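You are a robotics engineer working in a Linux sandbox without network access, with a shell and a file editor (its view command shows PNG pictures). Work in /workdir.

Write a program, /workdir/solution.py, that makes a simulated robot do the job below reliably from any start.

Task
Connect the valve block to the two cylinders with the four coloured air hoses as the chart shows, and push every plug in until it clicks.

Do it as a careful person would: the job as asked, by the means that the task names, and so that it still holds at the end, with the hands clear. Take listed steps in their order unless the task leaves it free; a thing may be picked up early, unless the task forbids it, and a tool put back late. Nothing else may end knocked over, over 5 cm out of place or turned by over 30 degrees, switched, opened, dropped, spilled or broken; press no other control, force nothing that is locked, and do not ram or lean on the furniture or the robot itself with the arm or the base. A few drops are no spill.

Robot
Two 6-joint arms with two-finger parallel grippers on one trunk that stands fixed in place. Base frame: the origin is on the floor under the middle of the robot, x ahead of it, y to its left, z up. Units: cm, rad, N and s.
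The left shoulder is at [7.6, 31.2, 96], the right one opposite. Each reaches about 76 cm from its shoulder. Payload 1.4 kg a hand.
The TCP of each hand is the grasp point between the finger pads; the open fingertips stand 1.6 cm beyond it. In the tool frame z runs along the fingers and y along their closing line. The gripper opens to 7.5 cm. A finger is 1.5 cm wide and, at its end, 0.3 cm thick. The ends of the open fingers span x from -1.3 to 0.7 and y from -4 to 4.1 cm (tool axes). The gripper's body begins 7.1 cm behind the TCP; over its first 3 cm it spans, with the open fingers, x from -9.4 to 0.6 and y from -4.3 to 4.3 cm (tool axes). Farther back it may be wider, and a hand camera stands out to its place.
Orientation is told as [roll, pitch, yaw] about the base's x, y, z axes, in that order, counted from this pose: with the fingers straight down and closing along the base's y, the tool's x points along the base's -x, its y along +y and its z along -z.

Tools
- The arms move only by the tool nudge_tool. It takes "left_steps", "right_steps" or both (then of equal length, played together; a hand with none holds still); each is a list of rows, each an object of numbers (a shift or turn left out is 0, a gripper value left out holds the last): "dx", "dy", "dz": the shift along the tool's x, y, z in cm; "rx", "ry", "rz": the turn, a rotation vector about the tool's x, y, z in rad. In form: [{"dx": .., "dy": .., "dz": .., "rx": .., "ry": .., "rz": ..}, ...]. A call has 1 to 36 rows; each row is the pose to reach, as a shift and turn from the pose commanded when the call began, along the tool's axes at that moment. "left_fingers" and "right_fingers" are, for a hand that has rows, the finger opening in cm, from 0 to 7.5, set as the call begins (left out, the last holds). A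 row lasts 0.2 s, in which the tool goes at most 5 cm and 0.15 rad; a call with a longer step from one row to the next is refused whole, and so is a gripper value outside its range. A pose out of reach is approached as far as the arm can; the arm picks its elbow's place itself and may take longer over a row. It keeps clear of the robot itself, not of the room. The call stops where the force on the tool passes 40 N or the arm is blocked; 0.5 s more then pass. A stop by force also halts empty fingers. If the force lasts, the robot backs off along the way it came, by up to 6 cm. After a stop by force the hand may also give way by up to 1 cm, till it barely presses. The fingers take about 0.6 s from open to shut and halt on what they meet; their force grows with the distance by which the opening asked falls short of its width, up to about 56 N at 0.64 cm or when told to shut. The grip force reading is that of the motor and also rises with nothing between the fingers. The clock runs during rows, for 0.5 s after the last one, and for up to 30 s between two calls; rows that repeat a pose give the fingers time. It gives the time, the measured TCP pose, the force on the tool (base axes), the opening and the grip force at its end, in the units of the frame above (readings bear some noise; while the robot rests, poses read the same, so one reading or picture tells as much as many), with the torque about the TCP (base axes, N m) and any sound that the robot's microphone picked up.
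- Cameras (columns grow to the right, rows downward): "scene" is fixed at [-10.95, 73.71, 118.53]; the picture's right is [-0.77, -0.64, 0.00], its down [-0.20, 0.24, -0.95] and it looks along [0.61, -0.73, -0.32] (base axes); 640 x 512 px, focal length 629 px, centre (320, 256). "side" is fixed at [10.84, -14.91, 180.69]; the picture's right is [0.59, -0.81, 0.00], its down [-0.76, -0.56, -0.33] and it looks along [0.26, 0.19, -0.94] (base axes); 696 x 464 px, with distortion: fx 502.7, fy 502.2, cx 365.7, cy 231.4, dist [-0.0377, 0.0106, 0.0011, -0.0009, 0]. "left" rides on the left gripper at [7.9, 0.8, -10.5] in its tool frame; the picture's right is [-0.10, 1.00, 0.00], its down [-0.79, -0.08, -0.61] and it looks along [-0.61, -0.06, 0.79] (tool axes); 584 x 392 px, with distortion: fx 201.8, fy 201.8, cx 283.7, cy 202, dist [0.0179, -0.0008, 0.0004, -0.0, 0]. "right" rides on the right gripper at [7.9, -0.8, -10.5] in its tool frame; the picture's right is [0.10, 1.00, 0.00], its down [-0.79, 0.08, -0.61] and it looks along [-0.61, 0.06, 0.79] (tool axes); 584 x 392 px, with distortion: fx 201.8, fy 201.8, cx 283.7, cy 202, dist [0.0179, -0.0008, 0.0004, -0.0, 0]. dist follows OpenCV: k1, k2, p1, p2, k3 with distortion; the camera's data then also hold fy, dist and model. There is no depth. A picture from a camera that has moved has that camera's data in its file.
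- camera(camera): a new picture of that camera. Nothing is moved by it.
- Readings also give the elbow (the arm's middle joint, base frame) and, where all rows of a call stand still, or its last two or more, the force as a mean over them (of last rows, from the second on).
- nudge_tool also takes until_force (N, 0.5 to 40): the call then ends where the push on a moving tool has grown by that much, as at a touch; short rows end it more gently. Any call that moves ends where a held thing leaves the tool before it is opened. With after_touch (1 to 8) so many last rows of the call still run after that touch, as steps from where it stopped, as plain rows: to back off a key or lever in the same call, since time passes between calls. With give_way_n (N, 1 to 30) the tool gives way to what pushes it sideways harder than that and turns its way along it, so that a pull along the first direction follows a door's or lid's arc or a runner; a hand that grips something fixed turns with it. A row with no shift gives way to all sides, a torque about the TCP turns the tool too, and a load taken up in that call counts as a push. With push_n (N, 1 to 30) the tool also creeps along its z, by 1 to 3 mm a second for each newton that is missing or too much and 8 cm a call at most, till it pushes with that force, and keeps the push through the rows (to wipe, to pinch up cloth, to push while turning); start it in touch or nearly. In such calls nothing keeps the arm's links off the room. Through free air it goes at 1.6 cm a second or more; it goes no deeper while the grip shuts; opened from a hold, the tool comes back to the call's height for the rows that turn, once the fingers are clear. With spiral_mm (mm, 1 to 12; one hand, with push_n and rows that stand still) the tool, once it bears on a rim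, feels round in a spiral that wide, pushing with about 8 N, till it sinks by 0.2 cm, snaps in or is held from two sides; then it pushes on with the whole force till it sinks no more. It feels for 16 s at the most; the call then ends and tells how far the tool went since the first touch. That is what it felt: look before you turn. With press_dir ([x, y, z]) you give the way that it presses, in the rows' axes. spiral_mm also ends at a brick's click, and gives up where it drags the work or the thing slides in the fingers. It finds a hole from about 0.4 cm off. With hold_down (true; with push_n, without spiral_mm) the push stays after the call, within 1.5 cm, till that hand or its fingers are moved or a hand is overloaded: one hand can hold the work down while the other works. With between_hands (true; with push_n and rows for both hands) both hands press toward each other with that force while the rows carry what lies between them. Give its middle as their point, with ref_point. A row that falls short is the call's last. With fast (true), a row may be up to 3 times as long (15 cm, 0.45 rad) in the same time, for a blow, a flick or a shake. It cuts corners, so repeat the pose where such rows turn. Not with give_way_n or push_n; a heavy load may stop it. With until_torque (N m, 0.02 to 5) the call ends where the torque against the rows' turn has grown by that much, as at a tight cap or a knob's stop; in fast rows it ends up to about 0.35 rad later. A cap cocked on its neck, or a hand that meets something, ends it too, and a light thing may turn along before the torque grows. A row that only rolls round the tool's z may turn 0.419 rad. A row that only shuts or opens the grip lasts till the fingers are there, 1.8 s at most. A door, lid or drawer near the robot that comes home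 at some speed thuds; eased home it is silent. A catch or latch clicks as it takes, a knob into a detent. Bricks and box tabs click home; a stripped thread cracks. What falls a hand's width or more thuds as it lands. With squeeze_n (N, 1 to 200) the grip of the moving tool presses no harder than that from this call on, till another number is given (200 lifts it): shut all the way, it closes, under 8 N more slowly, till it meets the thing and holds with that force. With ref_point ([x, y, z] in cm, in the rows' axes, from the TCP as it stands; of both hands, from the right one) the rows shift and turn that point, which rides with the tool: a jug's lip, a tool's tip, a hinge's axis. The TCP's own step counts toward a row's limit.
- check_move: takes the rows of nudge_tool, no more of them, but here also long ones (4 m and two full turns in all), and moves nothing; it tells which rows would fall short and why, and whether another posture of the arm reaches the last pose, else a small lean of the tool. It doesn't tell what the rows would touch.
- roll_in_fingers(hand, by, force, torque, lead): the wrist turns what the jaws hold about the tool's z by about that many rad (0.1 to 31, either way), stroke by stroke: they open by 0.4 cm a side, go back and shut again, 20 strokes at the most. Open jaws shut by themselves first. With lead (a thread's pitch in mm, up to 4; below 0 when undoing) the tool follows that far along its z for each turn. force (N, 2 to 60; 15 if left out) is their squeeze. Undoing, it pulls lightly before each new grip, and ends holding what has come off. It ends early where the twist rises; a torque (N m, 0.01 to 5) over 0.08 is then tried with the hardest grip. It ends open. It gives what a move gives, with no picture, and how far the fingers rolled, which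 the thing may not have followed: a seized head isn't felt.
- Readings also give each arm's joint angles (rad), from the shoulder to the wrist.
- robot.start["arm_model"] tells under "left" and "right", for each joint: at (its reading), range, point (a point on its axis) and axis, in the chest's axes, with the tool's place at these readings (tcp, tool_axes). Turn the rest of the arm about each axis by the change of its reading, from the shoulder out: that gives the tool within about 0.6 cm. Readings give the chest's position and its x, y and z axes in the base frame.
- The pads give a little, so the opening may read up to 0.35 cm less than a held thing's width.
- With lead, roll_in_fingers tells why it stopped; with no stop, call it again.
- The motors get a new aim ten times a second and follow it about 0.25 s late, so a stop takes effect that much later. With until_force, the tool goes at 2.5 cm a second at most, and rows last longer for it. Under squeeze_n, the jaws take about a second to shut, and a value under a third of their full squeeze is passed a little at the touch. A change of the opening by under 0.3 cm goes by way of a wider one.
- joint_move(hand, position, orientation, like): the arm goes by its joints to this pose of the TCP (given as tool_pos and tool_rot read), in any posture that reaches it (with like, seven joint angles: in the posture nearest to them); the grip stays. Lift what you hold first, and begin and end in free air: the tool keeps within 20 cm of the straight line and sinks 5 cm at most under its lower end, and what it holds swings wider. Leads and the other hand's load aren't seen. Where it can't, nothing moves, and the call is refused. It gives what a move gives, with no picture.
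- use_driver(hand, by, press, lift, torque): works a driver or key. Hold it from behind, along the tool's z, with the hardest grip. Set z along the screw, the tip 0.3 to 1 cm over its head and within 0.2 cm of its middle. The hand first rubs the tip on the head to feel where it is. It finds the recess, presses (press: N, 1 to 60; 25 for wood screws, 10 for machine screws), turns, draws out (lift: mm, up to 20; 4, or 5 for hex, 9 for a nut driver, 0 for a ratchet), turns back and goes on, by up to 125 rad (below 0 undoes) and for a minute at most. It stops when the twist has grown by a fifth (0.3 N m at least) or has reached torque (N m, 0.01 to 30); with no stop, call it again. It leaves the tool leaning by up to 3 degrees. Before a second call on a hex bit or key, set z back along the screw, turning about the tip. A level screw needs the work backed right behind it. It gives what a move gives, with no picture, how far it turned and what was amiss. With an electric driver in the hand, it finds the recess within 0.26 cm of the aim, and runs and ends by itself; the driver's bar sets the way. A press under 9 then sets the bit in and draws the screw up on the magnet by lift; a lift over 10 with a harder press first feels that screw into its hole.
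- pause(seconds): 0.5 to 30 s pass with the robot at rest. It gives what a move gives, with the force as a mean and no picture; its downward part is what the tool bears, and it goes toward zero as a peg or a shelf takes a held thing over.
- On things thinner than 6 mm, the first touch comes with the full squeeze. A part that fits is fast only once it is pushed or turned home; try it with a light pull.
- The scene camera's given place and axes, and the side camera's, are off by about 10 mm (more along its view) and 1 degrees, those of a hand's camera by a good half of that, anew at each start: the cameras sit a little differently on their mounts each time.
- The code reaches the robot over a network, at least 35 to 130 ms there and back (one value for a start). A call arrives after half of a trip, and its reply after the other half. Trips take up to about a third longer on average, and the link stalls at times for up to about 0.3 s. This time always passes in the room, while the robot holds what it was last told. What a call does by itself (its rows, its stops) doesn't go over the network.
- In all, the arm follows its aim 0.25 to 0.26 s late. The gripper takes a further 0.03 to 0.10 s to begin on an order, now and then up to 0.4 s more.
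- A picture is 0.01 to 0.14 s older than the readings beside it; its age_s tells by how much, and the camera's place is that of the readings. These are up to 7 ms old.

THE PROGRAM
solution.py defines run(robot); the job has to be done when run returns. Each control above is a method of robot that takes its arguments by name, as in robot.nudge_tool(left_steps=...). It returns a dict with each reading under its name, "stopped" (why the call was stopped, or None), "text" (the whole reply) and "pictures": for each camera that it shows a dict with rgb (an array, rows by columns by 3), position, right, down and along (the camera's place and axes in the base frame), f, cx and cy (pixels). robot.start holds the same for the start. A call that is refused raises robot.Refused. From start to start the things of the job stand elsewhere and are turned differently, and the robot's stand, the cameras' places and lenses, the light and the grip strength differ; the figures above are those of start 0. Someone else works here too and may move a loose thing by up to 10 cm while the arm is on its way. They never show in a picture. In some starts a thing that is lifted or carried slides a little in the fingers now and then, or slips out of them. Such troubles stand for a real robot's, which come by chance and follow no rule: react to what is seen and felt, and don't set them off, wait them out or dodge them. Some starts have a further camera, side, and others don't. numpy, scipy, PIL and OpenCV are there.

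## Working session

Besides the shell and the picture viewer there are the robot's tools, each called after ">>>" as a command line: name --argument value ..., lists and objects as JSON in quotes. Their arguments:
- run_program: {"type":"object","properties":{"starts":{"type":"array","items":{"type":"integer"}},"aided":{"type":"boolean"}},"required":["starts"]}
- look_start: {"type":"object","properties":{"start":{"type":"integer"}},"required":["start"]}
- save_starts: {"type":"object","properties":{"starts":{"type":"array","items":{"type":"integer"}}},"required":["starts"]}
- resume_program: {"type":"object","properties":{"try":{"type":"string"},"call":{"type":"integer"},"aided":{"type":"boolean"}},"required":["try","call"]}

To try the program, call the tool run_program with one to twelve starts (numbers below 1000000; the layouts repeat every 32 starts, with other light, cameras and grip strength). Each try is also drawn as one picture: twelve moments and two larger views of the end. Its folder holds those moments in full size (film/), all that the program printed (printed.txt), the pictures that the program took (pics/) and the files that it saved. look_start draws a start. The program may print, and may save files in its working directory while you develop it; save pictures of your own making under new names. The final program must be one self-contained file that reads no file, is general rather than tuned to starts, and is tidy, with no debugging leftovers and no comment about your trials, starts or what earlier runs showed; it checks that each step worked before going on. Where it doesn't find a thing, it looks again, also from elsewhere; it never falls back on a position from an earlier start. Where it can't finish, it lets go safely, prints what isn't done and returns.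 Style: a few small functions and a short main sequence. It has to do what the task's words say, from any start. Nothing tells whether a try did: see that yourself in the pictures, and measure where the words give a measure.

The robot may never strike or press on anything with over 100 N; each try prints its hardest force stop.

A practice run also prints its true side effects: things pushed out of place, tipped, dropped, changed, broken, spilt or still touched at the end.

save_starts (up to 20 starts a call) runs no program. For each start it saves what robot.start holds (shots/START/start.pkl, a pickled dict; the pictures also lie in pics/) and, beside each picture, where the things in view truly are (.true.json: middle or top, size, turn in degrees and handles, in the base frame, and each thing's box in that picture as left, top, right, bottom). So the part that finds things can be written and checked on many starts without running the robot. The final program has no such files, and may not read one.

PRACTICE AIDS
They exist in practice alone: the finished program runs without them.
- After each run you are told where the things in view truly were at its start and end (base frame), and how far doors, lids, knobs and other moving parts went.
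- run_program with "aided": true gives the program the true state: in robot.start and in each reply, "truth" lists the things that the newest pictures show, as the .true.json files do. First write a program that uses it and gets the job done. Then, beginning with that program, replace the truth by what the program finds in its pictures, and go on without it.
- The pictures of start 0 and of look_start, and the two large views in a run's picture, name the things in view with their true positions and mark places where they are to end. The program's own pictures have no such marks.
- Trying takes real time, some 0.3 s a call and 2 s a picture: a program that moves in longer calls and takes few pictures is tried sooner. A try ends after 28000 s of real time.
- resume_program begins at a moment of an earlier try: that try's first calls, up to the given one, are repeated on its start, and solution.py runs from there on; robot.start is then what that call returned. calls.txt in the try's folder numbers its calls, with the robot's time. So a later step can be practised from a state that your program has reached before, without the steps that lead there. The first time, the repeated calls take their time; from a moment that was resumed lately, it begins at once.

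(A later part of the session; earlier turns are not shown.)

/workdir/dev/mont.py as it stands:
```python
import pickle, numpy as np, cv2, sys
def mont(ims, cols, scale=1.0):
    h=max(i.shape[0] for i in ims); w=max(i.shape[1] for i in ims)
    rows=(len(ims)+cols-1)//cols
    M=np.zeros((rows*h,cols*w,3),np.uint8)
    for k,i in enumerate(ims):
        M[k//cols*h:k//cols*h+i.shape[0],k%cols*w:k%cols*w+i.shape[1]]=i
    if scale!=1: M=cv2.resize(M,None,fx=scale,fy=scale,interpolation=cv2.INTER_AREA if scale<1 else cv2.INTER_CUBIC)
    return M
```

```bash
cd /workdir; wc -l dev/src/*; cat dev/build.sh; cat dev/tr.sh; cat dev/dbg.py
```

```text
  278 dev/src/1_base.py
  150 dev/src/2_plug.py
  220 dev/src/3_arm.py
  453 dev/src/4_job.py
   79 dev/src/9_trace.py
 1180 total
#!/bin/bash
cd /workdir/dev/src; cat 1_base.py 2_plug.py 3_arm.py 4_job.py > ../main.py
if [ "$1" = final ]; then cp ../main.py /workdir/solution.py; else cat ../main.py 9_trace.py > /workdir/solution.py; fi
python3 -m py_compile /workdir/solution.py
#!/bin/bash
# short trace: tr.sh RUN START
grep -v "refind\|free_plugs\|measure_held\|let_go\|looks_seated.*True\|plan_step\|is_clear\| swing \|bring_to_port.*True\|None snap\| carry \|rest_place\|read_chart\|calibrate\|snap.* 12[0-9]\.[0-9]\]\|tip.*\[-[123]\.\|F 22 -> True\| connect " /workdir/runs/$(printf %03d $1)_start$2/trace.txt -h | sed 's/ turn False//; s/left/L/; s/right/R/; s/tip_in_port/tip/; s/-> False \[.*\]$//' | cut -c1-${3:-150}
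import sys, pickle, glob, os, json, re
sys.path.insert(0,'/workdir/dev')
import numpy as np, cv2
from main import *
from mont import mont
np.set_printoptions(precision=2, suppress=True, linewidth=200)
def rundir(r):
    if isinstance(r,tuple): return "/workdir/runs/%03d_start%d"%r
    return sorted(glob.glob(f'/workdir/runs/{int(r):03d}_start*'))[0] if str(r).isdigit() else glob.glob('/workdir/runs/'+r+'*')[0]
def load(r):
    d=rundir(r); L=pickle.load(open(d+'/log.pkl','rb'))
    files=sorted((f for f in glob.glob(d+'/pics/*.png') if not os.path.basename(f).startswith('000_') and re.search('left|right',os.path.basename(f))), key=lambda f:int(os.path.basename(f).split('_')[0]))
    files=files[len(files)-len(L):] if len(files)>len(L) else files
    for e,f in zip(L,files): e['file']=f
    return L
def pic(e):
    raw=dict(e['raw']); raw['rgb']=cv2.imread(e['file'])[...,::-1].copy()
    p=Picture(raw); p.pose=e['pose']; p.tool=e['tool']; p.marks=e['marks']; return p
def show(ims,cols=2,scale=1,name='a'):
    cv2.imwrite(f'/workdir/dev/out/{name}.png',mont(ims,cols,scale))
def img(e,flip=True):
    im=cv2.imread(e['file']); return im[::-1,::-1].copy() if flip else im
class Fake:
    def __init__(s,n): s.start=pickle.load(open(f'/workdir/shots/{n}/start.pkl','rb'))
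def fakejob(n=10,y=-2):
    j=Job(Fake(n)); j.wiring={'red': '1B', 'yellow': '2D', 'blue': '3A', 'green': '4C'}
    for a in j.arms: a.x[1]=y
    return j
def overlay(e,T,colour=None,half=45,z=5):
    """T in camera frame"""
    p=pic(e); c=p.pixels(T[:3,3]).astype(int); im=cv2.imread(e['file'])
    M=np.array([[z,0,z*(half-c[0])],[0,z,z*(half-c[1])]],float)
    out=cv2.warpAffine(im,M,(2*half*z,2*half*z),flags=cv2.INTER_CUBIC)
    for part in PARTS:
        q=p.pixels(apply(T,part))*z+M[:,2]; cv2.polylines(out,[cv2.convexHull(q.astype(np.int32))],True,(255,0,255),1)
    outs=[out[::-1,::-1]]
    if colour: outs.append(cv2.warpAffine((np.dstack([p.maps['black'],p.maps[colour],p.maps['brass']])*255).astype(np.uint8),M,(2*half*z,2*half*z))[::-1,::-1])
    return outs
```

```bash
cd /workdir; cat dev/src/1_base.py
```

```text
"""Plugs the four air hoses into the valve block and the two cylinders as the chart shows.

Places are in the block's frame, in cm: the origin lies on the table under the middle of the valve
block's face, x points into that face and y to the left. A plug's frame lies in the middle of its
hexagonal body, with x towards its tip.
"""
from collections import Counter, namedtuple
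from functools import cached_property
from itertools import groupby

import cv2
import numpy as np
from scipy.spatial.transform import Rotation

TABLE = 74.0
PORT_Z = 4.5
PORTS = {'A': 18.8, 'B': 13.2, '1': 6.3, '2': 2.1, '3': -2.1, '4': -6.3, 'C': -13.2, 'D': -18.8}
HUES = {'red': (1, 14), 'yellow': (49, 9), 'green': (140, 25), 'blue': (221, 13), 'brass': (38, 14)}
COLOURS = ('red', 'yellow', 'green', 'blue')
PLUG_Z, PLUG_TIP = 0.9, 3.4
DOWN = np.diag([-1.0, 1.0, -1.0])


# ---------------------------------------------------------------- geometry

def spin(turn):
    return cv2.Rodrigues(np.asarray(turn, float))[0]


def frame(pos=(0, 0, 0), turn=(0, 0, 0)):
    T = np.eye(4)
    T[:3, :3], T[:3, 3] = spin(turn), pos
    return T


def inv(T):
    back = np.eye(4)
    back[:3, :3], back[:3, 3] = T[:3, :3].T, -T[:3, 3] @ T[:3, :3]
    return back


def apply(T, points):
    return np.asarray(points, float) @ T[:3, :3].T + T[:3, 3]


def shift(x):
    return frame(x[:3], x[3:6])


def gap(A, B):
    """The shift and turn from pose A to pose B, in A's axes."""
    D = inv(A) @ B
    return np.r_[D[:3, 3], Rotation.from_matrix(D[:3, :3]).as_rotvec()]


def hinge(point, turn):
    T = frame(turn=turn)
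    T[:3, 3] = point - T[:3, :3] @ point
    return T


def heading(T):
    return np.arctan2(T[1, 0], T[0, 0])


def distance(A, B):
    return np.linalg.norm(A[:3, 3] - B[:3, 3])


def posed(pos, yaw, pitch=0.0):
    return frame(pos, (0, 0, yaw)) @ frame(turn=(0, -pitch, 0))


def hand_pose(pos, yaw, lean):
    """The fingers point down, leaning by `lean` towards the direction `yaw`."""
    T = posed(pos, yaw, lean)
    T[:3, :3] = T[:3, :3] @ DOWN
    return T


def unit(v):
    return v / (np.linalg.norm(v, axis=-1, keepdims=True) + 1e-9)


def solve(residual, n, steps=6, eps=1e-3, trust=None):
    """Least squares over n unknowns that are scaled to a prior of mean 0 and spread 1.

    With `trust`, the residual comes in rows, and those much longer than 1 lose their weight.
    """
    z = np.zeros(n)
    for _ in range(steps):
        r = residual(z)
        weights = 1 if trust is None else (trust / np.sqrt(1 + (r ** 2).sum(1)))[:, None]
        J = np.array([(weights * (residual(z + d) - r)).ravel() / eps for d in np.eye(n) * eps]).T
        information = J.T @ J + np.eye(n)
        step = np.linalg.solve(information, J.T @ (weights * r).ravel() + z)
        z = z - step
        if abs(step).max() < 0.01:
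            break
    return z, information


# ---------------------------------------------------------------- pictures

class Picture:
    """A white-balanced picture with its lens; `pose` is the camera's place in the block's frame."""

    def __init__(self, raw):
        self.K = np.array([[raw['f'], 0, raw['cx']], [0, raw.get('fy', raw['f']), raw['cy']], [0, 0, 1.0]])
        self.dist = np.array(raw.get('dist', np.zeros(5)), float)
        rgb = raw['rgb'].astype(np.float32)
        grey = rgb.mean(2)
        self.rgb = rgb / np.median(rgb[(np.ptp(rgb, axis=2) < 0.3 * grey) & (grey > np.percentile(grey, 40))], axis=0)
        u, _, v = np.linalg.svd(np.array([raw['right'], raw['down'], raw['along']], float).T)
        self.read = frame(raw['position'])
        self.read[:3, :3] = u @ v
        self.pose = self.tool = None

    def pixels(self, points):
        """Projects points given in the camera's frame."""
        x, y = np.moveaxis(points[..., :2] / np.maximum(points[..., 2:], 1e-3), -1, 0)
        k1, k2, p1, p2, k3 = self.dist
        r = np.minimum(x * x + y * y, 6)
        g = 1 + r * (k1 + r * (k2 + r * k3))
        flat = np.stack([x * g + 2 * p1 * x * y + p2 * (r + 2 * x * x), y * g + p1 * (r + 2 * y * y) + 2 * p2 * x * y], -1)
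        return flat * self.K.diagonal()[:2] + self.K[:2, 2]

    def on_plane(self, pixels, z):
        """Where the pixels' rays meet the level plane at height z, and at which depth."""
        rays = cv2.undistortPoints(np.array(pixels, float).reshape(-1, 1, 2), self.K, self.dist)[:, 0]
        rays = np.c_[rays, np.ones(len(rays))] @ self.pose[:3, :3].T
        depth = (z - self.pose[2, 3]) / np.minimum(rays[:, 2], -1e-3)
        return self.pose[:3, 3] + rays * depth[:, None], depth

    def sample(self, points, image=None):
        """The picture's values at a two-dimensional array of points given in the camera's frame."""
        return pick_up(self.rgb if image is None else image, self.pixels(points))

    @cached_property
    def maps(self):
        """For each hose colour, brass and black: its share in each pixel."""
        rgb = cv2.GaussianBlur(self.rgb, (0, 0), 0.5)
        top, chroma = rgb.max(2), np.ptp(rgb, axis=2)
        hue = cv2.cvtColor(rgb, cv2.COLOR_RGB2HSV)[..., 0]
        vivid = np.clip((chroma / (top + 0.08) - 0.3) / 0.1, 0, 1)
        maps = {'black': np.clip((0.5 - top) / 0.15, 0, 1) * np.clip((0.2 - chroma) / 0.08, 0, 1)}
        for name, (middle, width) in HUES.items():
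            like = np.clip((width - abs((hue - middle + 180) % 360 - 180)) / 4 + 0.5, 0, 1)
            peak = cv2.dilate(like * vivid * chroma, np.ones((5, 5), np.uint8))
            maps[name] = like * np.clip(2 * chroma / np.maximum(peak, 0.1) - 0.5, 0, 1) * np.clip(peak / 0.1 - 0.5, 0, 1)
        return maps

    @cached_property
    def others(self):
        """For each hose colour: where the other hoses show. For None: where any hose does."""
        return {colour: cv2.dilate(np.max([self.maps[name] for name in COLOURS if name != colour], axis=0), np.ones((3, 3)))
                for colour in (*COLOURS, None)}


def pick_up(image, pixels, how=cv2.INTER_LINEAR):
    return cv2.remap(image, pixels.astype(np.float32), None, how)


# ---------------------------------------------------------------- the block's face

BODIES = (('CLAMP', 16, 5.0, 4.2, (0.27, 0.27, 0.27)), ('VALVES', 0, 8.9, 4.5, (1.0, 1.0, 1.0)), ('LIFT', -16, 5.0, 2.5, (0.33, 0.58, 0.64)))
MARKS = ([(y, PORT_Z, 1.2, 1.2) for y in PORTS.values()] + [(y, PORT_Z + 2.3, 1.1, 1.1) for y in PORTS.values()]
         + [(body[1] + d, PORT_Z - 3.2, 1.3, 0.9) for body in BODIES for d in (-2.8, 0, 2.8)])


def draw_face(scale, n=40):
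    """The front of the valve block and the cylinders, at `scale` pixels a cm."""
    image = np.full((round(9.5 * n), 44 * n, 3), 0.85, np.float32)

    def at(y, z):
        return int(round((22 - y) * n - 0.5)), int(round((8.5 - z) * n - 0.5))

    def plate(y, z, w, h, colour):
        cv2.rectangle(image, at(y + w / 2, z + h / 2), at(y - w / 2, z - h / 2), colour, -1)

    def write(text, y, z, w, h):
        ink = cv2.putText(np.zeros((120, 100 * len(text)), np.uint8), text, (10, 100), cv2.FONT_HERSHEY_SIMPLEX, 3, 255, 12)
        a, b, c, d = cv2.boundingRect(ink)
        ink = cv2.resize(ink[b:b + d, a:a + c], (round(w * n), round(h * n)), interpolation=cv2.INTER_AREA)
        u, v = at(y + w / 2, z + h / 2)
        image[v:v + ink.shape[0], u:u + ink.shape[1]] *= 1 - 0.8 * ink[..., None] / 255

    for name, y, half, width, colour in BODIES:
        plate(y, 4, 2 * half, 8, colour)
        plate(y, PORT_Z - 3.15, 7, 1.35, (1.25,) * 3)
        write(name, y, PORT_Z - 3.15, width, 0.85)
    for name, y in PORTS.items():
        plate(y, PORT_Z + 2.3, 1.7, 1.7, (1.3,) * 3)
        write(name, y, PORT_Z + 2.3, 0.75 if name.isdigit() else 1.0, 1.1)
        ring = [at(y + 1.1 * np.sin(a), PORT_Z + 1.1 * np.cos(a)) for a in np.arange(6) * np.pi / 3]
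        cv2.fillPoly(image, [np.array(ring)], (1.0, 0.78, 0.36))
        cv2.circle(image, at(y, PORT_Z), round(0.6 * n), (1.0 if name.isdigit() else 0.6,) * 3, -1)
        cv2.circle(image, at(y, PORT_Z), round(0.42 * n), (0.22,) * 3, -1)
    return cv2.resize(image, (44 * scale, round(9.5 * scale)), interpolation=cv2.INTER_AREA)


FACE = cv2.GaussianBlur(draw_face(10), (0, 0), 0.8)


def face_grid(scale, margin_y, margin_z):
    y = 22 + margin_y - (np.arange(round((44 + 2 * margin_y) * scale)) + 0.5) / scale
    z = 8.5 + margin_z - (np.arange(round((9.5 + 2 * margin_z) * scale)) + 0.5) / scale
    Y, Z = np.meshgrid(y, z)
    return np.stack([0 * Y, Y, Z], -1)


def search_face(pic):
    """The block's rough pose in the camera's frame, from a search over the table."""
    face, grid, blurred = cv2.GaussianBlur(draw_face(2), (0, 0), 0.5), face_grid(2, 20, 12), cv2.GaussianBlur(pic.rgb, (0, 0), 1.3)
    found = []
    for x in np.arange(41, 66, 1.5):
        for yaw in np.radians(np.arange(-20, 21, 5)):
            for roll in np.radians(np.arange(-6, 7, 3)):
                T = inv(pic.read) @ frame((x, 0, TABLE), (roll, 0, yaw))
                _, score, _, (u, v) = cv2.minMaxLoc(cv2.matchTemplate(pic.sample(apply(T, grid), blurred), face, cv2.TM_CCOEFF_NORMED))
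                found.append((score, T @ frame((0, 20 - u / 2, 12 - v / 2))))
    return max(found, key=lambda f: f[0])[1]


def summit(a, b, c):
    return 0.5 * (a - c) / (a - 2 * b + c - 1e-9)


def match_marks(pic, T, reach):
    """The ports, labels and plates that show within `reach` of where T puts them, and their pixels."""
    n = round(10 * reach)
    flat = pic.sample(apply(T, face_grid(10, n / 10, n / 10)))
    marks, seen = [], []
    for y, z, w, h in MARKS:
        a, b, c, d = (round(10 * v) for v in (22 - y - w, 22 - y + w, 8.5 - z - h, 8.5 - z + h))
        scores = cv2.matchTemplate(flat[c:d + 2 * n, a:b + 2 * n], FACE[c:d, a:b], cv2.TM_CCOEFF_NORMED)
        _, score, _, (u, v) = cv2.minMaxLoc(scores)
        if score > 0.6 and 0 < u < 2 * n and 0 < v < 2 * n:
            marks.append((0, y, z))
            seen.append((0, y - (u + summit(*scores[v, u - 1:u + 2]) - n) / 10, z - (v + summit(*scores[v - 1:v + 2, u]) - n) / 10))
    return np.reshape(marks, (-1, 3)), pic.pixels(apply(T, np.reshape(seen, (-1, 3))))


def track_face(pic, guess, spread, reaches):
    """The marks of the face that agree on one camera pose near the guess, and their pixels."""
    T, spread = guess, np.repeat(spread, 3)
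    for reach in reaches:
        marks, pixels = match_marks(pic, T, reach)
        if len(marks) < 4:
            return marks, pixels
        z, _ = solve(lambda z: (pic.pixels(apply(shift(z * spread) @ guess, marks)) - pixels) / (0.4 + reach / 2), 6, 15, trust=1.5)
        T = shift(z * spread) @ guess
    good = np.linalg.norm(pic.pixels(apply(T, marks)) - pixels, axis=1) < 1.3
    return marks[good], pixels[good]



# ---------------------------------------------------------------- the chart

def chart_rows(pic):
    """The colours of the thin upright lines on white, from left to right, along rows across the chart."""
    y, z = np.meshgrid(np.arange(40, -40, -0.2), np.arange(0, 30, 0.2))
    for slope in np.arange(-0.15, 0.16, 0.03):
        points = apply(inv(pic.pose), np.stack([20 + 0.4 * z, y, z + slope * y], -1))
        paper = cv2.morphologyEx(pic.sample(points).min(2), cv2.MORPH_CLOSE, np.ones((1, 9))) > 0.8
        shares = np.array([np.full(y.shape, 0.3)] + [pic.sample(points, pic.maps[colour]) * paper for colour in COLOURS])
        for row in shares.argmax(0):
            runs = [(COLOURS[k - 1], len(list(run))) for k, run in groupby(row) if k]
            if all(width < 7 for _, width in runs):
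                yield tuple(colour for colour, _ in runs)


def read_wiring(pic):
    """Each colour's two ports. The chart draws the ports in a row, in the order of the block, with a line under each."""
    votes = Counter(row for row in chart_rows(pic) if sorted(row) == sorted(2 * COLOURS)).most_common(2) + [(None, 0)] * 2
    if votes[0][1] >= 4 + 3 * votes[1][1]:
        return {colour: sorted(port for port, line in zip(PORTS, votes[0][0]) if line == colour) for colour in COLOURS}
```

```bash
cd /workdir; cat dev/src/2_plug.py dev/src/3_arm.py
```

```text
# ---------------------------------------------------------------- plugs in pictures

def ring(x, radius, sides):
    a = np.arange(sides) * 2 * np.pi / sides
    return np.c_[np.full(sides, x), radius * np.cos(a), radius * np.sin(a)]


PARTS = [np.r_[ring(back, radius, sides), ring(front, radius, sides)]
         for back, front, radius, sides in ((1.2, 1.8, 0.92, 6), (-1.2, 1.2, 1.02, 6), (-2.0, -1.2, 0.47, 10), (-3.2, -2.0, 0.3, 8))]


def cover(corners, pixels):
    hull = corners[cv2.convexHull(corners.astype(np.float32), returnPoints=False)[:, 0]]
    normals = unit((np.roll(hull, -1, axis=0) - hull)[:, ::-1] * [1, -1])
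    return np.clip(0.38 - (normals @ pixels.T - (normals * hull).sum(1)[:, None]).max(0) / 2, 0, 1)


def render(pic, T, pixels):
    """The shares of nut, body, boot and hose in each pixel, for a plug at T in the camera's frame."""
    shares = np.array([cover(pic.pixels(apply(T, part)), pixels) for part in PARTS])
    free = np.ones(len(pixels))
    for k in (3, 2, 1, 0) if T[:3, 0] @ T[:3, 3] > 0 else (0, 1, 2, 3):
        shares[k] = np.minimum(shares[k], free)
        free -= shares[k]
    return shares


Patch = namedtuple('Patch', 'pixels own brass black open')


def patch_round(pic, colour, T):
    """The pixels round a plug, their colours, and how far they are not hidden by other hoses."""
    middle, radius = pic.pixels(T[:3, 3]), min(90, 2.7 * pic.K[0, 0] * np.linalg.norm(T[:3, 3]) / T[2, 3] ** 2)
    v, u = np.indices(pic.rgb.shape[:2])
    near = np.hypot(u - middle[0], v - middle[1]) < radius
    own, brass, black = (pic.maps[name][near] for name in (colour, 'brass', 'black'))
    if colour == 'yellow':
        own = np.maximum(own, brass)
    return Patch(np.c_[u[near], v[near]], own, brass, black, 1 - 0.8 * pic.others[colour][near] * (1 - np.maximum(own, brass)))


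def misfit(pic, colour, T, patch):
    nut, body, boot, hose = render(pic, T, patch.pixels)
    if colour == 'yellow':
        errors = nut + body + hose - patch.own, 0.7 * boot * (1 - patch.black), 0.3 * nut * np.clip(patch.own - 2 * patch.brass + 0.5, 0, 1)
    else:
        errors = body + hose - patch.own, 0.7 * boot * (1 - patch.black), 0.7 * (nut - patch.brass)
    return (errors * patch.open).ravel()


def fit_outline(pic, colour, T, spread):
    """Moves a plug, given in the camera's frame, onto its colours: the share left unexplained, and its pose."""
    patch = patch_round(pic, colour, T)
    T = T @ shift(solve(lambda z: misfit(pic, colour, T @ shift(z * spread), patch), 6, 10, 1e-2)[0] * spread)
    return ((misfit(pic, colour, T, patch) ** 2).sum() + 1) / (render(pic, T, patch.pixels)[:2].sum(0) @ patch.open + 0.1), T


def inside_plug(points):
    x, y, z = np.moveaxis(points, -1, 0)
    across = np.where(x > -1.2, np.maximum(abs(z), 0.866 * abs(y) + 0.5 * abs(z)), np.hypot(y, z))
    return across < np.select([x > 1.8, x > 1.2, x > -1.2], [0, 0.8, 0.88], 0.46)


def plug_edges():
    """Points on the body's rear and long edges and round the boot, and the edges' directions there."""
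    rear, boot = ring(-1.2, 1.022, 6), ring(-1.2, 0.465, 20)
    starts, runs = np.r_[rear, rear], np.r_[np.roll(rear, 1, axis=0) - rear, [(2.4, 0, 0)] * 6]
    points = np.concatenate([starts + t * runs for t in (0.2, 0.4, 0.6, 0.8)] + [boot])
    return points, np.concatenate([runs] * 4 + [np.cross((1, 0, 0), boot)])


def find_edges(pic, T, reach):
    """For the plug's edge points in view: the nearest edge in the picture, its normal and its weight."""
    points, runs = plug_edges()
    sight = np.array([0.05, 0.2, 0.4, 0.7, 1, 1.5, 2, 3])[:, None, None] * unit(inv(T)[:3, 3] - points)
    seen = ~inside_plug(points + sight).any(0)
    pixels = pic.pixels(apply(T, points[seen]))
    along = unit(pic.pixels(apply(T, (points + 0.05 * runs)[seen])) - pixels)
    normals, steps = along[:, ::-1] * [1, -1], np.arange(-reach - 0.5, reach + 0.6, 0.25)
    profile = sum(pick_up(pic.rgb, (pixels + k * along)[:, None] + steps[:, None] * normals[:, None], cv2.INTER_CUBIC) for k in (-1, 0, 1)) / 3
    slope = np.linalg.norm(profile[:, 4:] - profile[:, :-4], axis=2)
    best, top = slope.argmax(1), slope.max(1)
    peak = np.clip(slope - 0.7 * top[:, None], 0, None) * (abs(np.arange(slope.shape[1]) - best[:, None]) < 5)
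    offset = peak @ steps[2:-2] / (peak.sum(1) + 1e-9)
    weights = np.minimum(top / 0.15, 1) * (best > 0) * (best < slope.shape[1] - 1)
    return points[seen], pixels + offset[:, None] * normals, normals, weights


def fit_edges(pic, start, spread):
    """Moves a plug, given in the camera's frame, onto its edges: the share of them that fits, and its pose."""
    T = start
    for reach in (3, 2, 1.5, 1.5):
        points, pixels, normals, weights = find_edges(pic, T, reach)

        def errors(T):
            return ((pic.pixels(apply(T, points)) - pixels) * normals).sum(1)
        T = start @ shift(spread * solve(lambda z: errors(start @ shift(z * spread))[:, None] / (0.2 * reach), 6, 10, trust=weights)[0])
    return np.mean(weights * np.exp(-(errors(T) / 0.5) ** 2)), T


def thick_spots(pic, colour):
    """Places on the table where the colour is as broad as a plug, the broadest first."""
    own = pic.maps[colour]
    bridged = np.minimum(cv2.morphologyEx(own, cv2.MORPH_CLOSE, np.ones((11, 11))), pic.others[colour])
    width = cv2.distanceTransform((np.maximum(own, bridged) > 0.5).astype(np.uint8), cv2.DIST_L2, 5)
    v, u = np.nonzero((width >= cv2.dilate(width, np.ones((5, 5)))) & (width > 2.2))
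    if not len(u):
        return []
    places, depth = pic.on_plane(np.c_[u, v], PLUG_Z)
    radius, spots = width[v, u] * depth / pic.K[0, 0], []
    for k in np.argsort(-radius):
        if 0.55 < radius[k] < 2.2 and depth[k] < 55 and all(np.linalg.norm(places[k] - spot) > 1.8 for spot in spots):
            spots.append(places[k])
    return spots


def fit_spot(pic, colour, spot):
    """The plug that fits best at a spot on the table: its misfit and its pose."""
    guesses = [inv(pic.pose) @ posed(spot, yaw) for yaw in np.radians(np.arange(0, 360, 20))]
    patch = patch_round(pic, colour, guesses[0])
    best = np.argmin([(misfit(pic, colour, guess, patch) ** 2).sum() for guess in guesses])
    fits = [fit_outline(pic, colour, guesses[k], np.array([1, 1, 0.3, 0.1, 0.05, 0.4])) for k in (best, best - 9)]
    error, T = min(fits, key=lambda fit: fit[0])
    return error, pic.pose @ T


def hose_points(pic, colour):
    """Poses along the middle of the hose, about 1 cm apart, as if it lay on the table."""
    width = cv2.distanceTransform((pic.maps[colour] > 0.5).astype(np.uint8), cv2.DIST_L2, 5)
    v, u = np.nonzero((width > 1.3) & (width > cv2.dilate(width, np.ones((3, 3))) - 0.4))
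    if not len(u):
        return []
    places, depth = pic.on_plane(np.c_[u, v], 0.5)
    places = places[(depth < 40) & (width[v, u] * depth / pic.K[0, 0] < 0.6)]
    yaws, poses = np.radians(np.arange(-90, 90, 6)), []
    lines = np.linspace(-1.6, 1.6, 9)[:, None] * np.c_[np.cos(yaws), np.sin(yaws), 0 * yaws][:, None]
    for place in places[np.unique(places.round(), axis=0, return_index=True)[1]]:
        along = pic.sample(apply(inv(pic.pose), place + lines), np.minimum(width, 3) / 3).mean(1)
        if along.max() > 0.45:
            poses.append(posed(place, yaws[along.argmax()]))
    return poses


def clutter(pic, image, T, inner):
    """How much of the room that the fingers need round T is taken up; `inner` leaves out the middle."""
    x, y = np.meshgrid(np.linspace(-1.6, 1.2, 8), [s * v for s in (-1, 1) for v in np.linspace(inner, 2.2, 8)])
    flat = apply(posed(T[:3, 3], heading(T)), np.stack([x, y, 0 * x], -1)) * (1, 1, 0)
    return max(pic.sample(apply(inv(pic.pose), flat + (0, 0, z)), image).mean() for z in (0.5, 1.5))


# ---------------------------------------------------------------- an arm and its camera

class Arm:
    """One arm, with a running estimate of where the block is and of how its own readings err.

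    The estimate holds the block's x, y, yaw, height and two tilts, five joint offsets, the sag of
    three joints, and the shift and turn of the camera on its mount.
    """
    MEAN = np.r_[47.5, 0, 0, 0, 0, 0, -0.014, 0.008, 0, 0, 0, 0.012, -0.002, 0.01, np.zeros(6)]
    SPREAD = np.r_[20, 20, 0.3, 0.4, 0.005, 0.005, 0.012, 0.012, 0.05, 0.035, 0.06, 0.004, 0.004, 0.006, 0.5, 0.5, 1.0, 0.007, 0.007, 0.007]
    PLAY = np.array([0.1, 0.1, 0.1, 0.004, 0.004, 0.004])
    STIFFNESS = np.array([8000, 8000, 8000, 1000, 1000, 1000])

    def __init__(self, robot, name, readings):
        self.robot, self.name, self.readings = robot, name, readings
        self.side = 1 if name == 'left' else -1
        model, chest = robot.start['arm_model'][name], np.array(robot.start['chest position'])
        self.used = [j for j, axis in enumerate(model['axis']) if np.any(axis)]
        self.axes = unit(np.array(model['axis'])[self.used])
        self.points = np.array(model['point'])[self.used] + chest
        self.zero = np.array(model['at'])[self.used]
        self.limits = np.array(model['range'])[self.used]
        self.limits[2, 0] = 0.5
        self.rest = frame(chest + model['tcp'], Rotation.from_matrix(np.transpose(model['tool_axes'])).as_rotvec())
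        self.mount = frame((7.92, 0.77 * self.side, -10.42))
        self.mount[:3, :3] = self.read_pose()[:3, :3].T @ Picture(robot.start['pictures'][name]).read[:3, :3]
        self.x, self.root = self.MEAN.copy(), np.diag(self.SPREAD)
        self.aim, self.other, self.held = self.read_pose(), None, None
        self.parked = self.clicked = False

    def get(self, key):
        return np.array(self.readings[f'{self.name}_{key}'])

    def joints(self):
        return self.get('joint angles')[self.used]

    def read_pose(self):
        T = frame(self.get('tool_pos'))
        T[:3, :3] = Rotation.from_euler('xyz', self.get('tool_rot')).as_matrix() @ DOWN
        return T

    def forward(self, q):
        """The tool's pose, the joints' axes and a point on each, in the base frame."""
        T, axes, points = np.eye(4), [], []
        for axis, point, angle in zip(self.axes, self.points, q - self.zero):
            axes.append(T[:3, :3] @ axis)
            points.append(apply(T, point))
            T = T @ hinge(point, axis * angle)
        return T @ self.rest, np.array(axes), np.array(points)

    def inverse(self, T, margin=0.0):
        """The joint angles nearest to a pose in the base frame, and whether they reach it."""
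        swing = np.arctan2(*(T[:2, 3] - self.points[0, :2])[::-1]) - np.arctan2(*(self.points[3, :2] - self.points[0, :2])[::-1])
        q = np.array([self.zero[0] + self.axes[0, 2] * swing, 0.7, 1.6, 0.4, 1.57, 0])
        for _ in range(25):
            F, axes, points = self.forward(q)
            error = np.r_[T[:3, 3] - F[:3, 3], 20 * F[:3, :3] @ gap(F, T)[3:]]
            if np.linalg.norm(error) < 0.03:
                return q, True
            J = np.r_[np.cross(axes, F[:3, 3] - points).T, 20 * axes.T]
            step = np.linalg.solve(J.T @ J + np.eye(6), J.T @ error)
            q = np.clip(q + step / max(1, 2 * abs(step).max()), self.limits[:, 0] + margin, self.limits[:, 1] - margin)
        return q, False

    def correction(self, x, links):
        """Takes a pose as the motors read it to where it truly is in the block's frame."""
        F, axes, points = links
        load = np.cross(0.6 * points[4] + 0.4 * F[:3, 3] - points, axes)[:, 2] / 30
        T = inv(frame((x[0], x[1], TABLE + x[3]), (x[4], x[5], x[2])))
        for axis, point, angle in zip(axes[1:], points[1:], x[6:11] + np.r_[x[11:14], 0, 0] * load[1:]):
            T = T @ hinge(point, axis * angle)
        return T

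    def eye(self, x=None):
        return self.mount @ shift((self.x if x is None else x)[14:])

    def pose(self):
        return self.correction(self.x, self.forward(self.joints())) @ self.read_pose()

    def to_read(self, T):
        """The pose that the motors must read for the tool to be at T."""
        q = self.joints()
        for _ in range(2):
            q, _ = self.inverse(inv(self.correction(self.x, self.forward(q))) @ T)
        return inv(self.correction(self.x, self.forward(q))) @ T

    def reaches(self, T):
        return self.inverse(self.to_read(T), 0.12)[1]

    def bearing(self, place):
        """The direction in which the shoulder sees a place."""
        return np.arctan2(*(np.add(place[:2], self.x[:2]) - self.points[0, :2])[::-1]) - self.x[2]

    def follow(self, path, fingers=None, **options):
        """Sends the commanded pose through poses in the base frame, one row each; tells whether nothing stopped it."""
        if fingers is not None:
            options[self.name + '_fingers'] = float(fingers)
        for k in range(0, len(path), 36):
            rows = [dict(zip(('dx', 'dy', 'dz', 'rx', 'ry', 'rz'), gap(self.aim, T).tolist())) for T in path[k:k + 36]]
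            reply = self.robot.nudge_tool(**{self.name + '_steps': rows}, **options)
            self.readings.update(reply)
            self.clicked |= 'snap' in str(reply.get('heard'))
            self.aim = self.read_pose() if reply['stopped'] else path[k:k + 36][-1]
            if reply['stopped']:
                return False
        return True

    def go_read(self, *goals, step=3.5, **options):
        """Moves in straight lines through free air; tells whether nothing stopped the arm."""
        self.aim, self.parked = self.read_pose(), False
        path = [self.aim]
        for goal in goals:
            legs = [goal]
            if np.linalg.norm(gap(path[-1], goal)[3:]) > 1.5:
                legs.insert(0, self.forward((self.inverse(path[-1])[0] + self.inverse(goal)[0]) / 2)[0])
                legs[0][:3, 3] = (path[-1][:3, 3] + goal[:3, 3]) / 2
            for leg in legs:
                last, d = path[-1], gap(path[-1], leg)
                n = int(np.ceil(max(np.linalg.norm(d[:3]) / step, np.linalg.norm(d[3:]) / min(0.13, 0.05 * step), 0.5)))
                path += [last @ shift(d * k / n) for k in range(1, n + 1)]
        done = self.follow(path[1:], **options)
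        self.aim = self.read_pose()
        return done

    def go(self, *goals, **options):
        return self.go_read(*map(self.to_read, goals), **options)

    def travel(self, goal, **options):
        """Moves to a pose by a way that passes over the block and the hoses."""
        self.other.park()
        return self.go(above(self.pose()), above(goal), goal, **options)

    def park(self):
        if not self.parked:
            self.go_read(above(self.read_pose(), TABLE + 17), hand_pose((32, 34 * self.side, 98), 0, 0.2), hand_pose((28, 46 * self.side, 99), 0, 0))
            self.parked = True

    def grip(self, opening):
        self.follow([self.aim] * 3, fingers=opening)
        return float(self.get('grip_width'))

    def strained(self, read, force):
        """The pose to command so that the soft joints stay at `read` and the held plug pushes with `force`."""
        q, _ = self.inverse(read)
        F, axes, points = self.forward(q)
        tip = F @ self.held @ frame((PLUG_TIP, 0, 0))
        torque = np.cross(axes, tip[:3, 3] - points) @ (tip[:3, :3] @ force)
        return read @ inv(F) @ self.forward(q + torque / self.STIFFNESS)[0]

    def learn(self, residual, extra=0):
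        """Updates the estimate with a measurement; `extra` counts unknowns of that measurement alone."""
        n = len(self.x)
        z, information = solve(lambda z: residual(self.x + self.root @ z[:n], z[n:]), n + extra)
        self.x = self.x + self.root @ z[:n]
        self.root = self.root @ np.linalg.cholesky(np.linalg.inv(information)[:n, :n])
        return z[n:]

    def look(self, search=False):
        """Takes a picture and places it, by the block's face where that is in view."""
        pic = Picture(self.robot.camera(camera=self.name)['pictures'][self.name])
        links, read, play = self.forward(self.joints()), pic.read @ inv(self.mount), np.zeros(6)

        def tool(x, play):
            return self.correction(x, links) @ read @ shift(play * self.PLAY)
        if search:
            marks, pixels = track_face(pic, search_face(pic), (3, 0.15), (1.6, 0.7, 0.4))
        else:
            marks, pixels = track_face(pic, inv(tool(self.x, play) @ self.eye()), (0.7, 0.02), (1.0, 0.5))
        pic.marks = len(marks)
        if pic.marks >= 7:
            play = self.learn(lambda x, play: (pic.pixels(apply(inv(tool(x, play) @ self.eye(x)), marks)) - pixels).ravel() / 0.4, 6)
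        pic.tool = tool(self.x, play)
        pic.pose = pic.tool @ self.eye()
        return pic


def above(T, height=16.5):
    return frame((0, 0, max(0, height - T[2, 3]))) @ T


def find_fingertip(bright, pixel, down, k=4):
    side = np.array([-down[1], down[0]])
    a, b = np.meshgrid(np.arange(-28, 28, 1 / k), np.arange(-45, 28, 1 / k))
    patch = pick_up(bright, pixel + a[..., None] * side + b[..., None] * down, cv2.INTER_CUBIC)
    level = (np.percentile(patch[:20 * k], 8) + np.percentile(patch[-15 * k:], 30)) / 2
    _, labels, stats, _ = cv2.connectedComponentsWithStats((patch < level).astype(np.uint8))
    finger = labels == 1 + np.argmax(stats[1:, 4] * (stats[1:, 1] == 0))
    row = np.nonzero(finger.sum(1) >= 1.5 * k)[0][-1]
    return pixel + (np.nonzero(finger[row - k:row + 1])[1].mean() / k - 28) * side + (row / k - 45) * down


def learn_fingertips(arm, pics):
    """Ties the camera to the open fingers, which stay dark while the background changes."""
    bright = np.sort([pic.rgb.max(2) for pic in pics], axis=0)[-2]
    tips = [(0.62, s * (arm.get('grip_width') / 2 + 0.15), 1.22) for s in (-1, 1)]

    def project(x):
        return pics[0].pixels(apply(inv(arm.eye(x)), tips))
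    guess = project(arm.x)
    seen = np.array([find_fingertip(bright, pixel, unit(guess[1] - guess[0])[::-1] * [1, -1]) for pixel in guess])
    arm.learn(lambda x, _: (project(x) - seen).ravel() / 0.3)


def calibrate(arm):
    """Finds the block, then views it in several postures to learn the arm's errors."""
    s = arm.side
    arm.other.park()
    for place in ((34, 8 * s, 93), (30, 0, 95), (32, 16 * s, 97), (34, -6 * s, 92)):
        arm.go_read(hand_pose((32, 25 * s, 98), 0, 0.3), hand_pose(place, 0, 0.55), fingers=7.5)
        pics = [arm.look(search=True)]
        if pics[0].marks >= 7:
            break
    else:
        raise Unfinished('the valve block was not found')
    for x, y, z, yaw, lean in ((-10, 2, 14, 0, 0.1), (-11, -4, 12, 0.4, 0.6), (-9, 4, 9, 0, 0.55), (-10, 16, 12, -0.45, 0.3), (-13, 18, 16, 0.1, -0.1), (-12, 24, 14, -0.3, 0.7)):
        arm.go(hand_pose((x, s * y - arm.x[1] / 2, z), s * yaw, lean))
        pics.append(arm.look())
    learn_fingertips(arm, pics)
```

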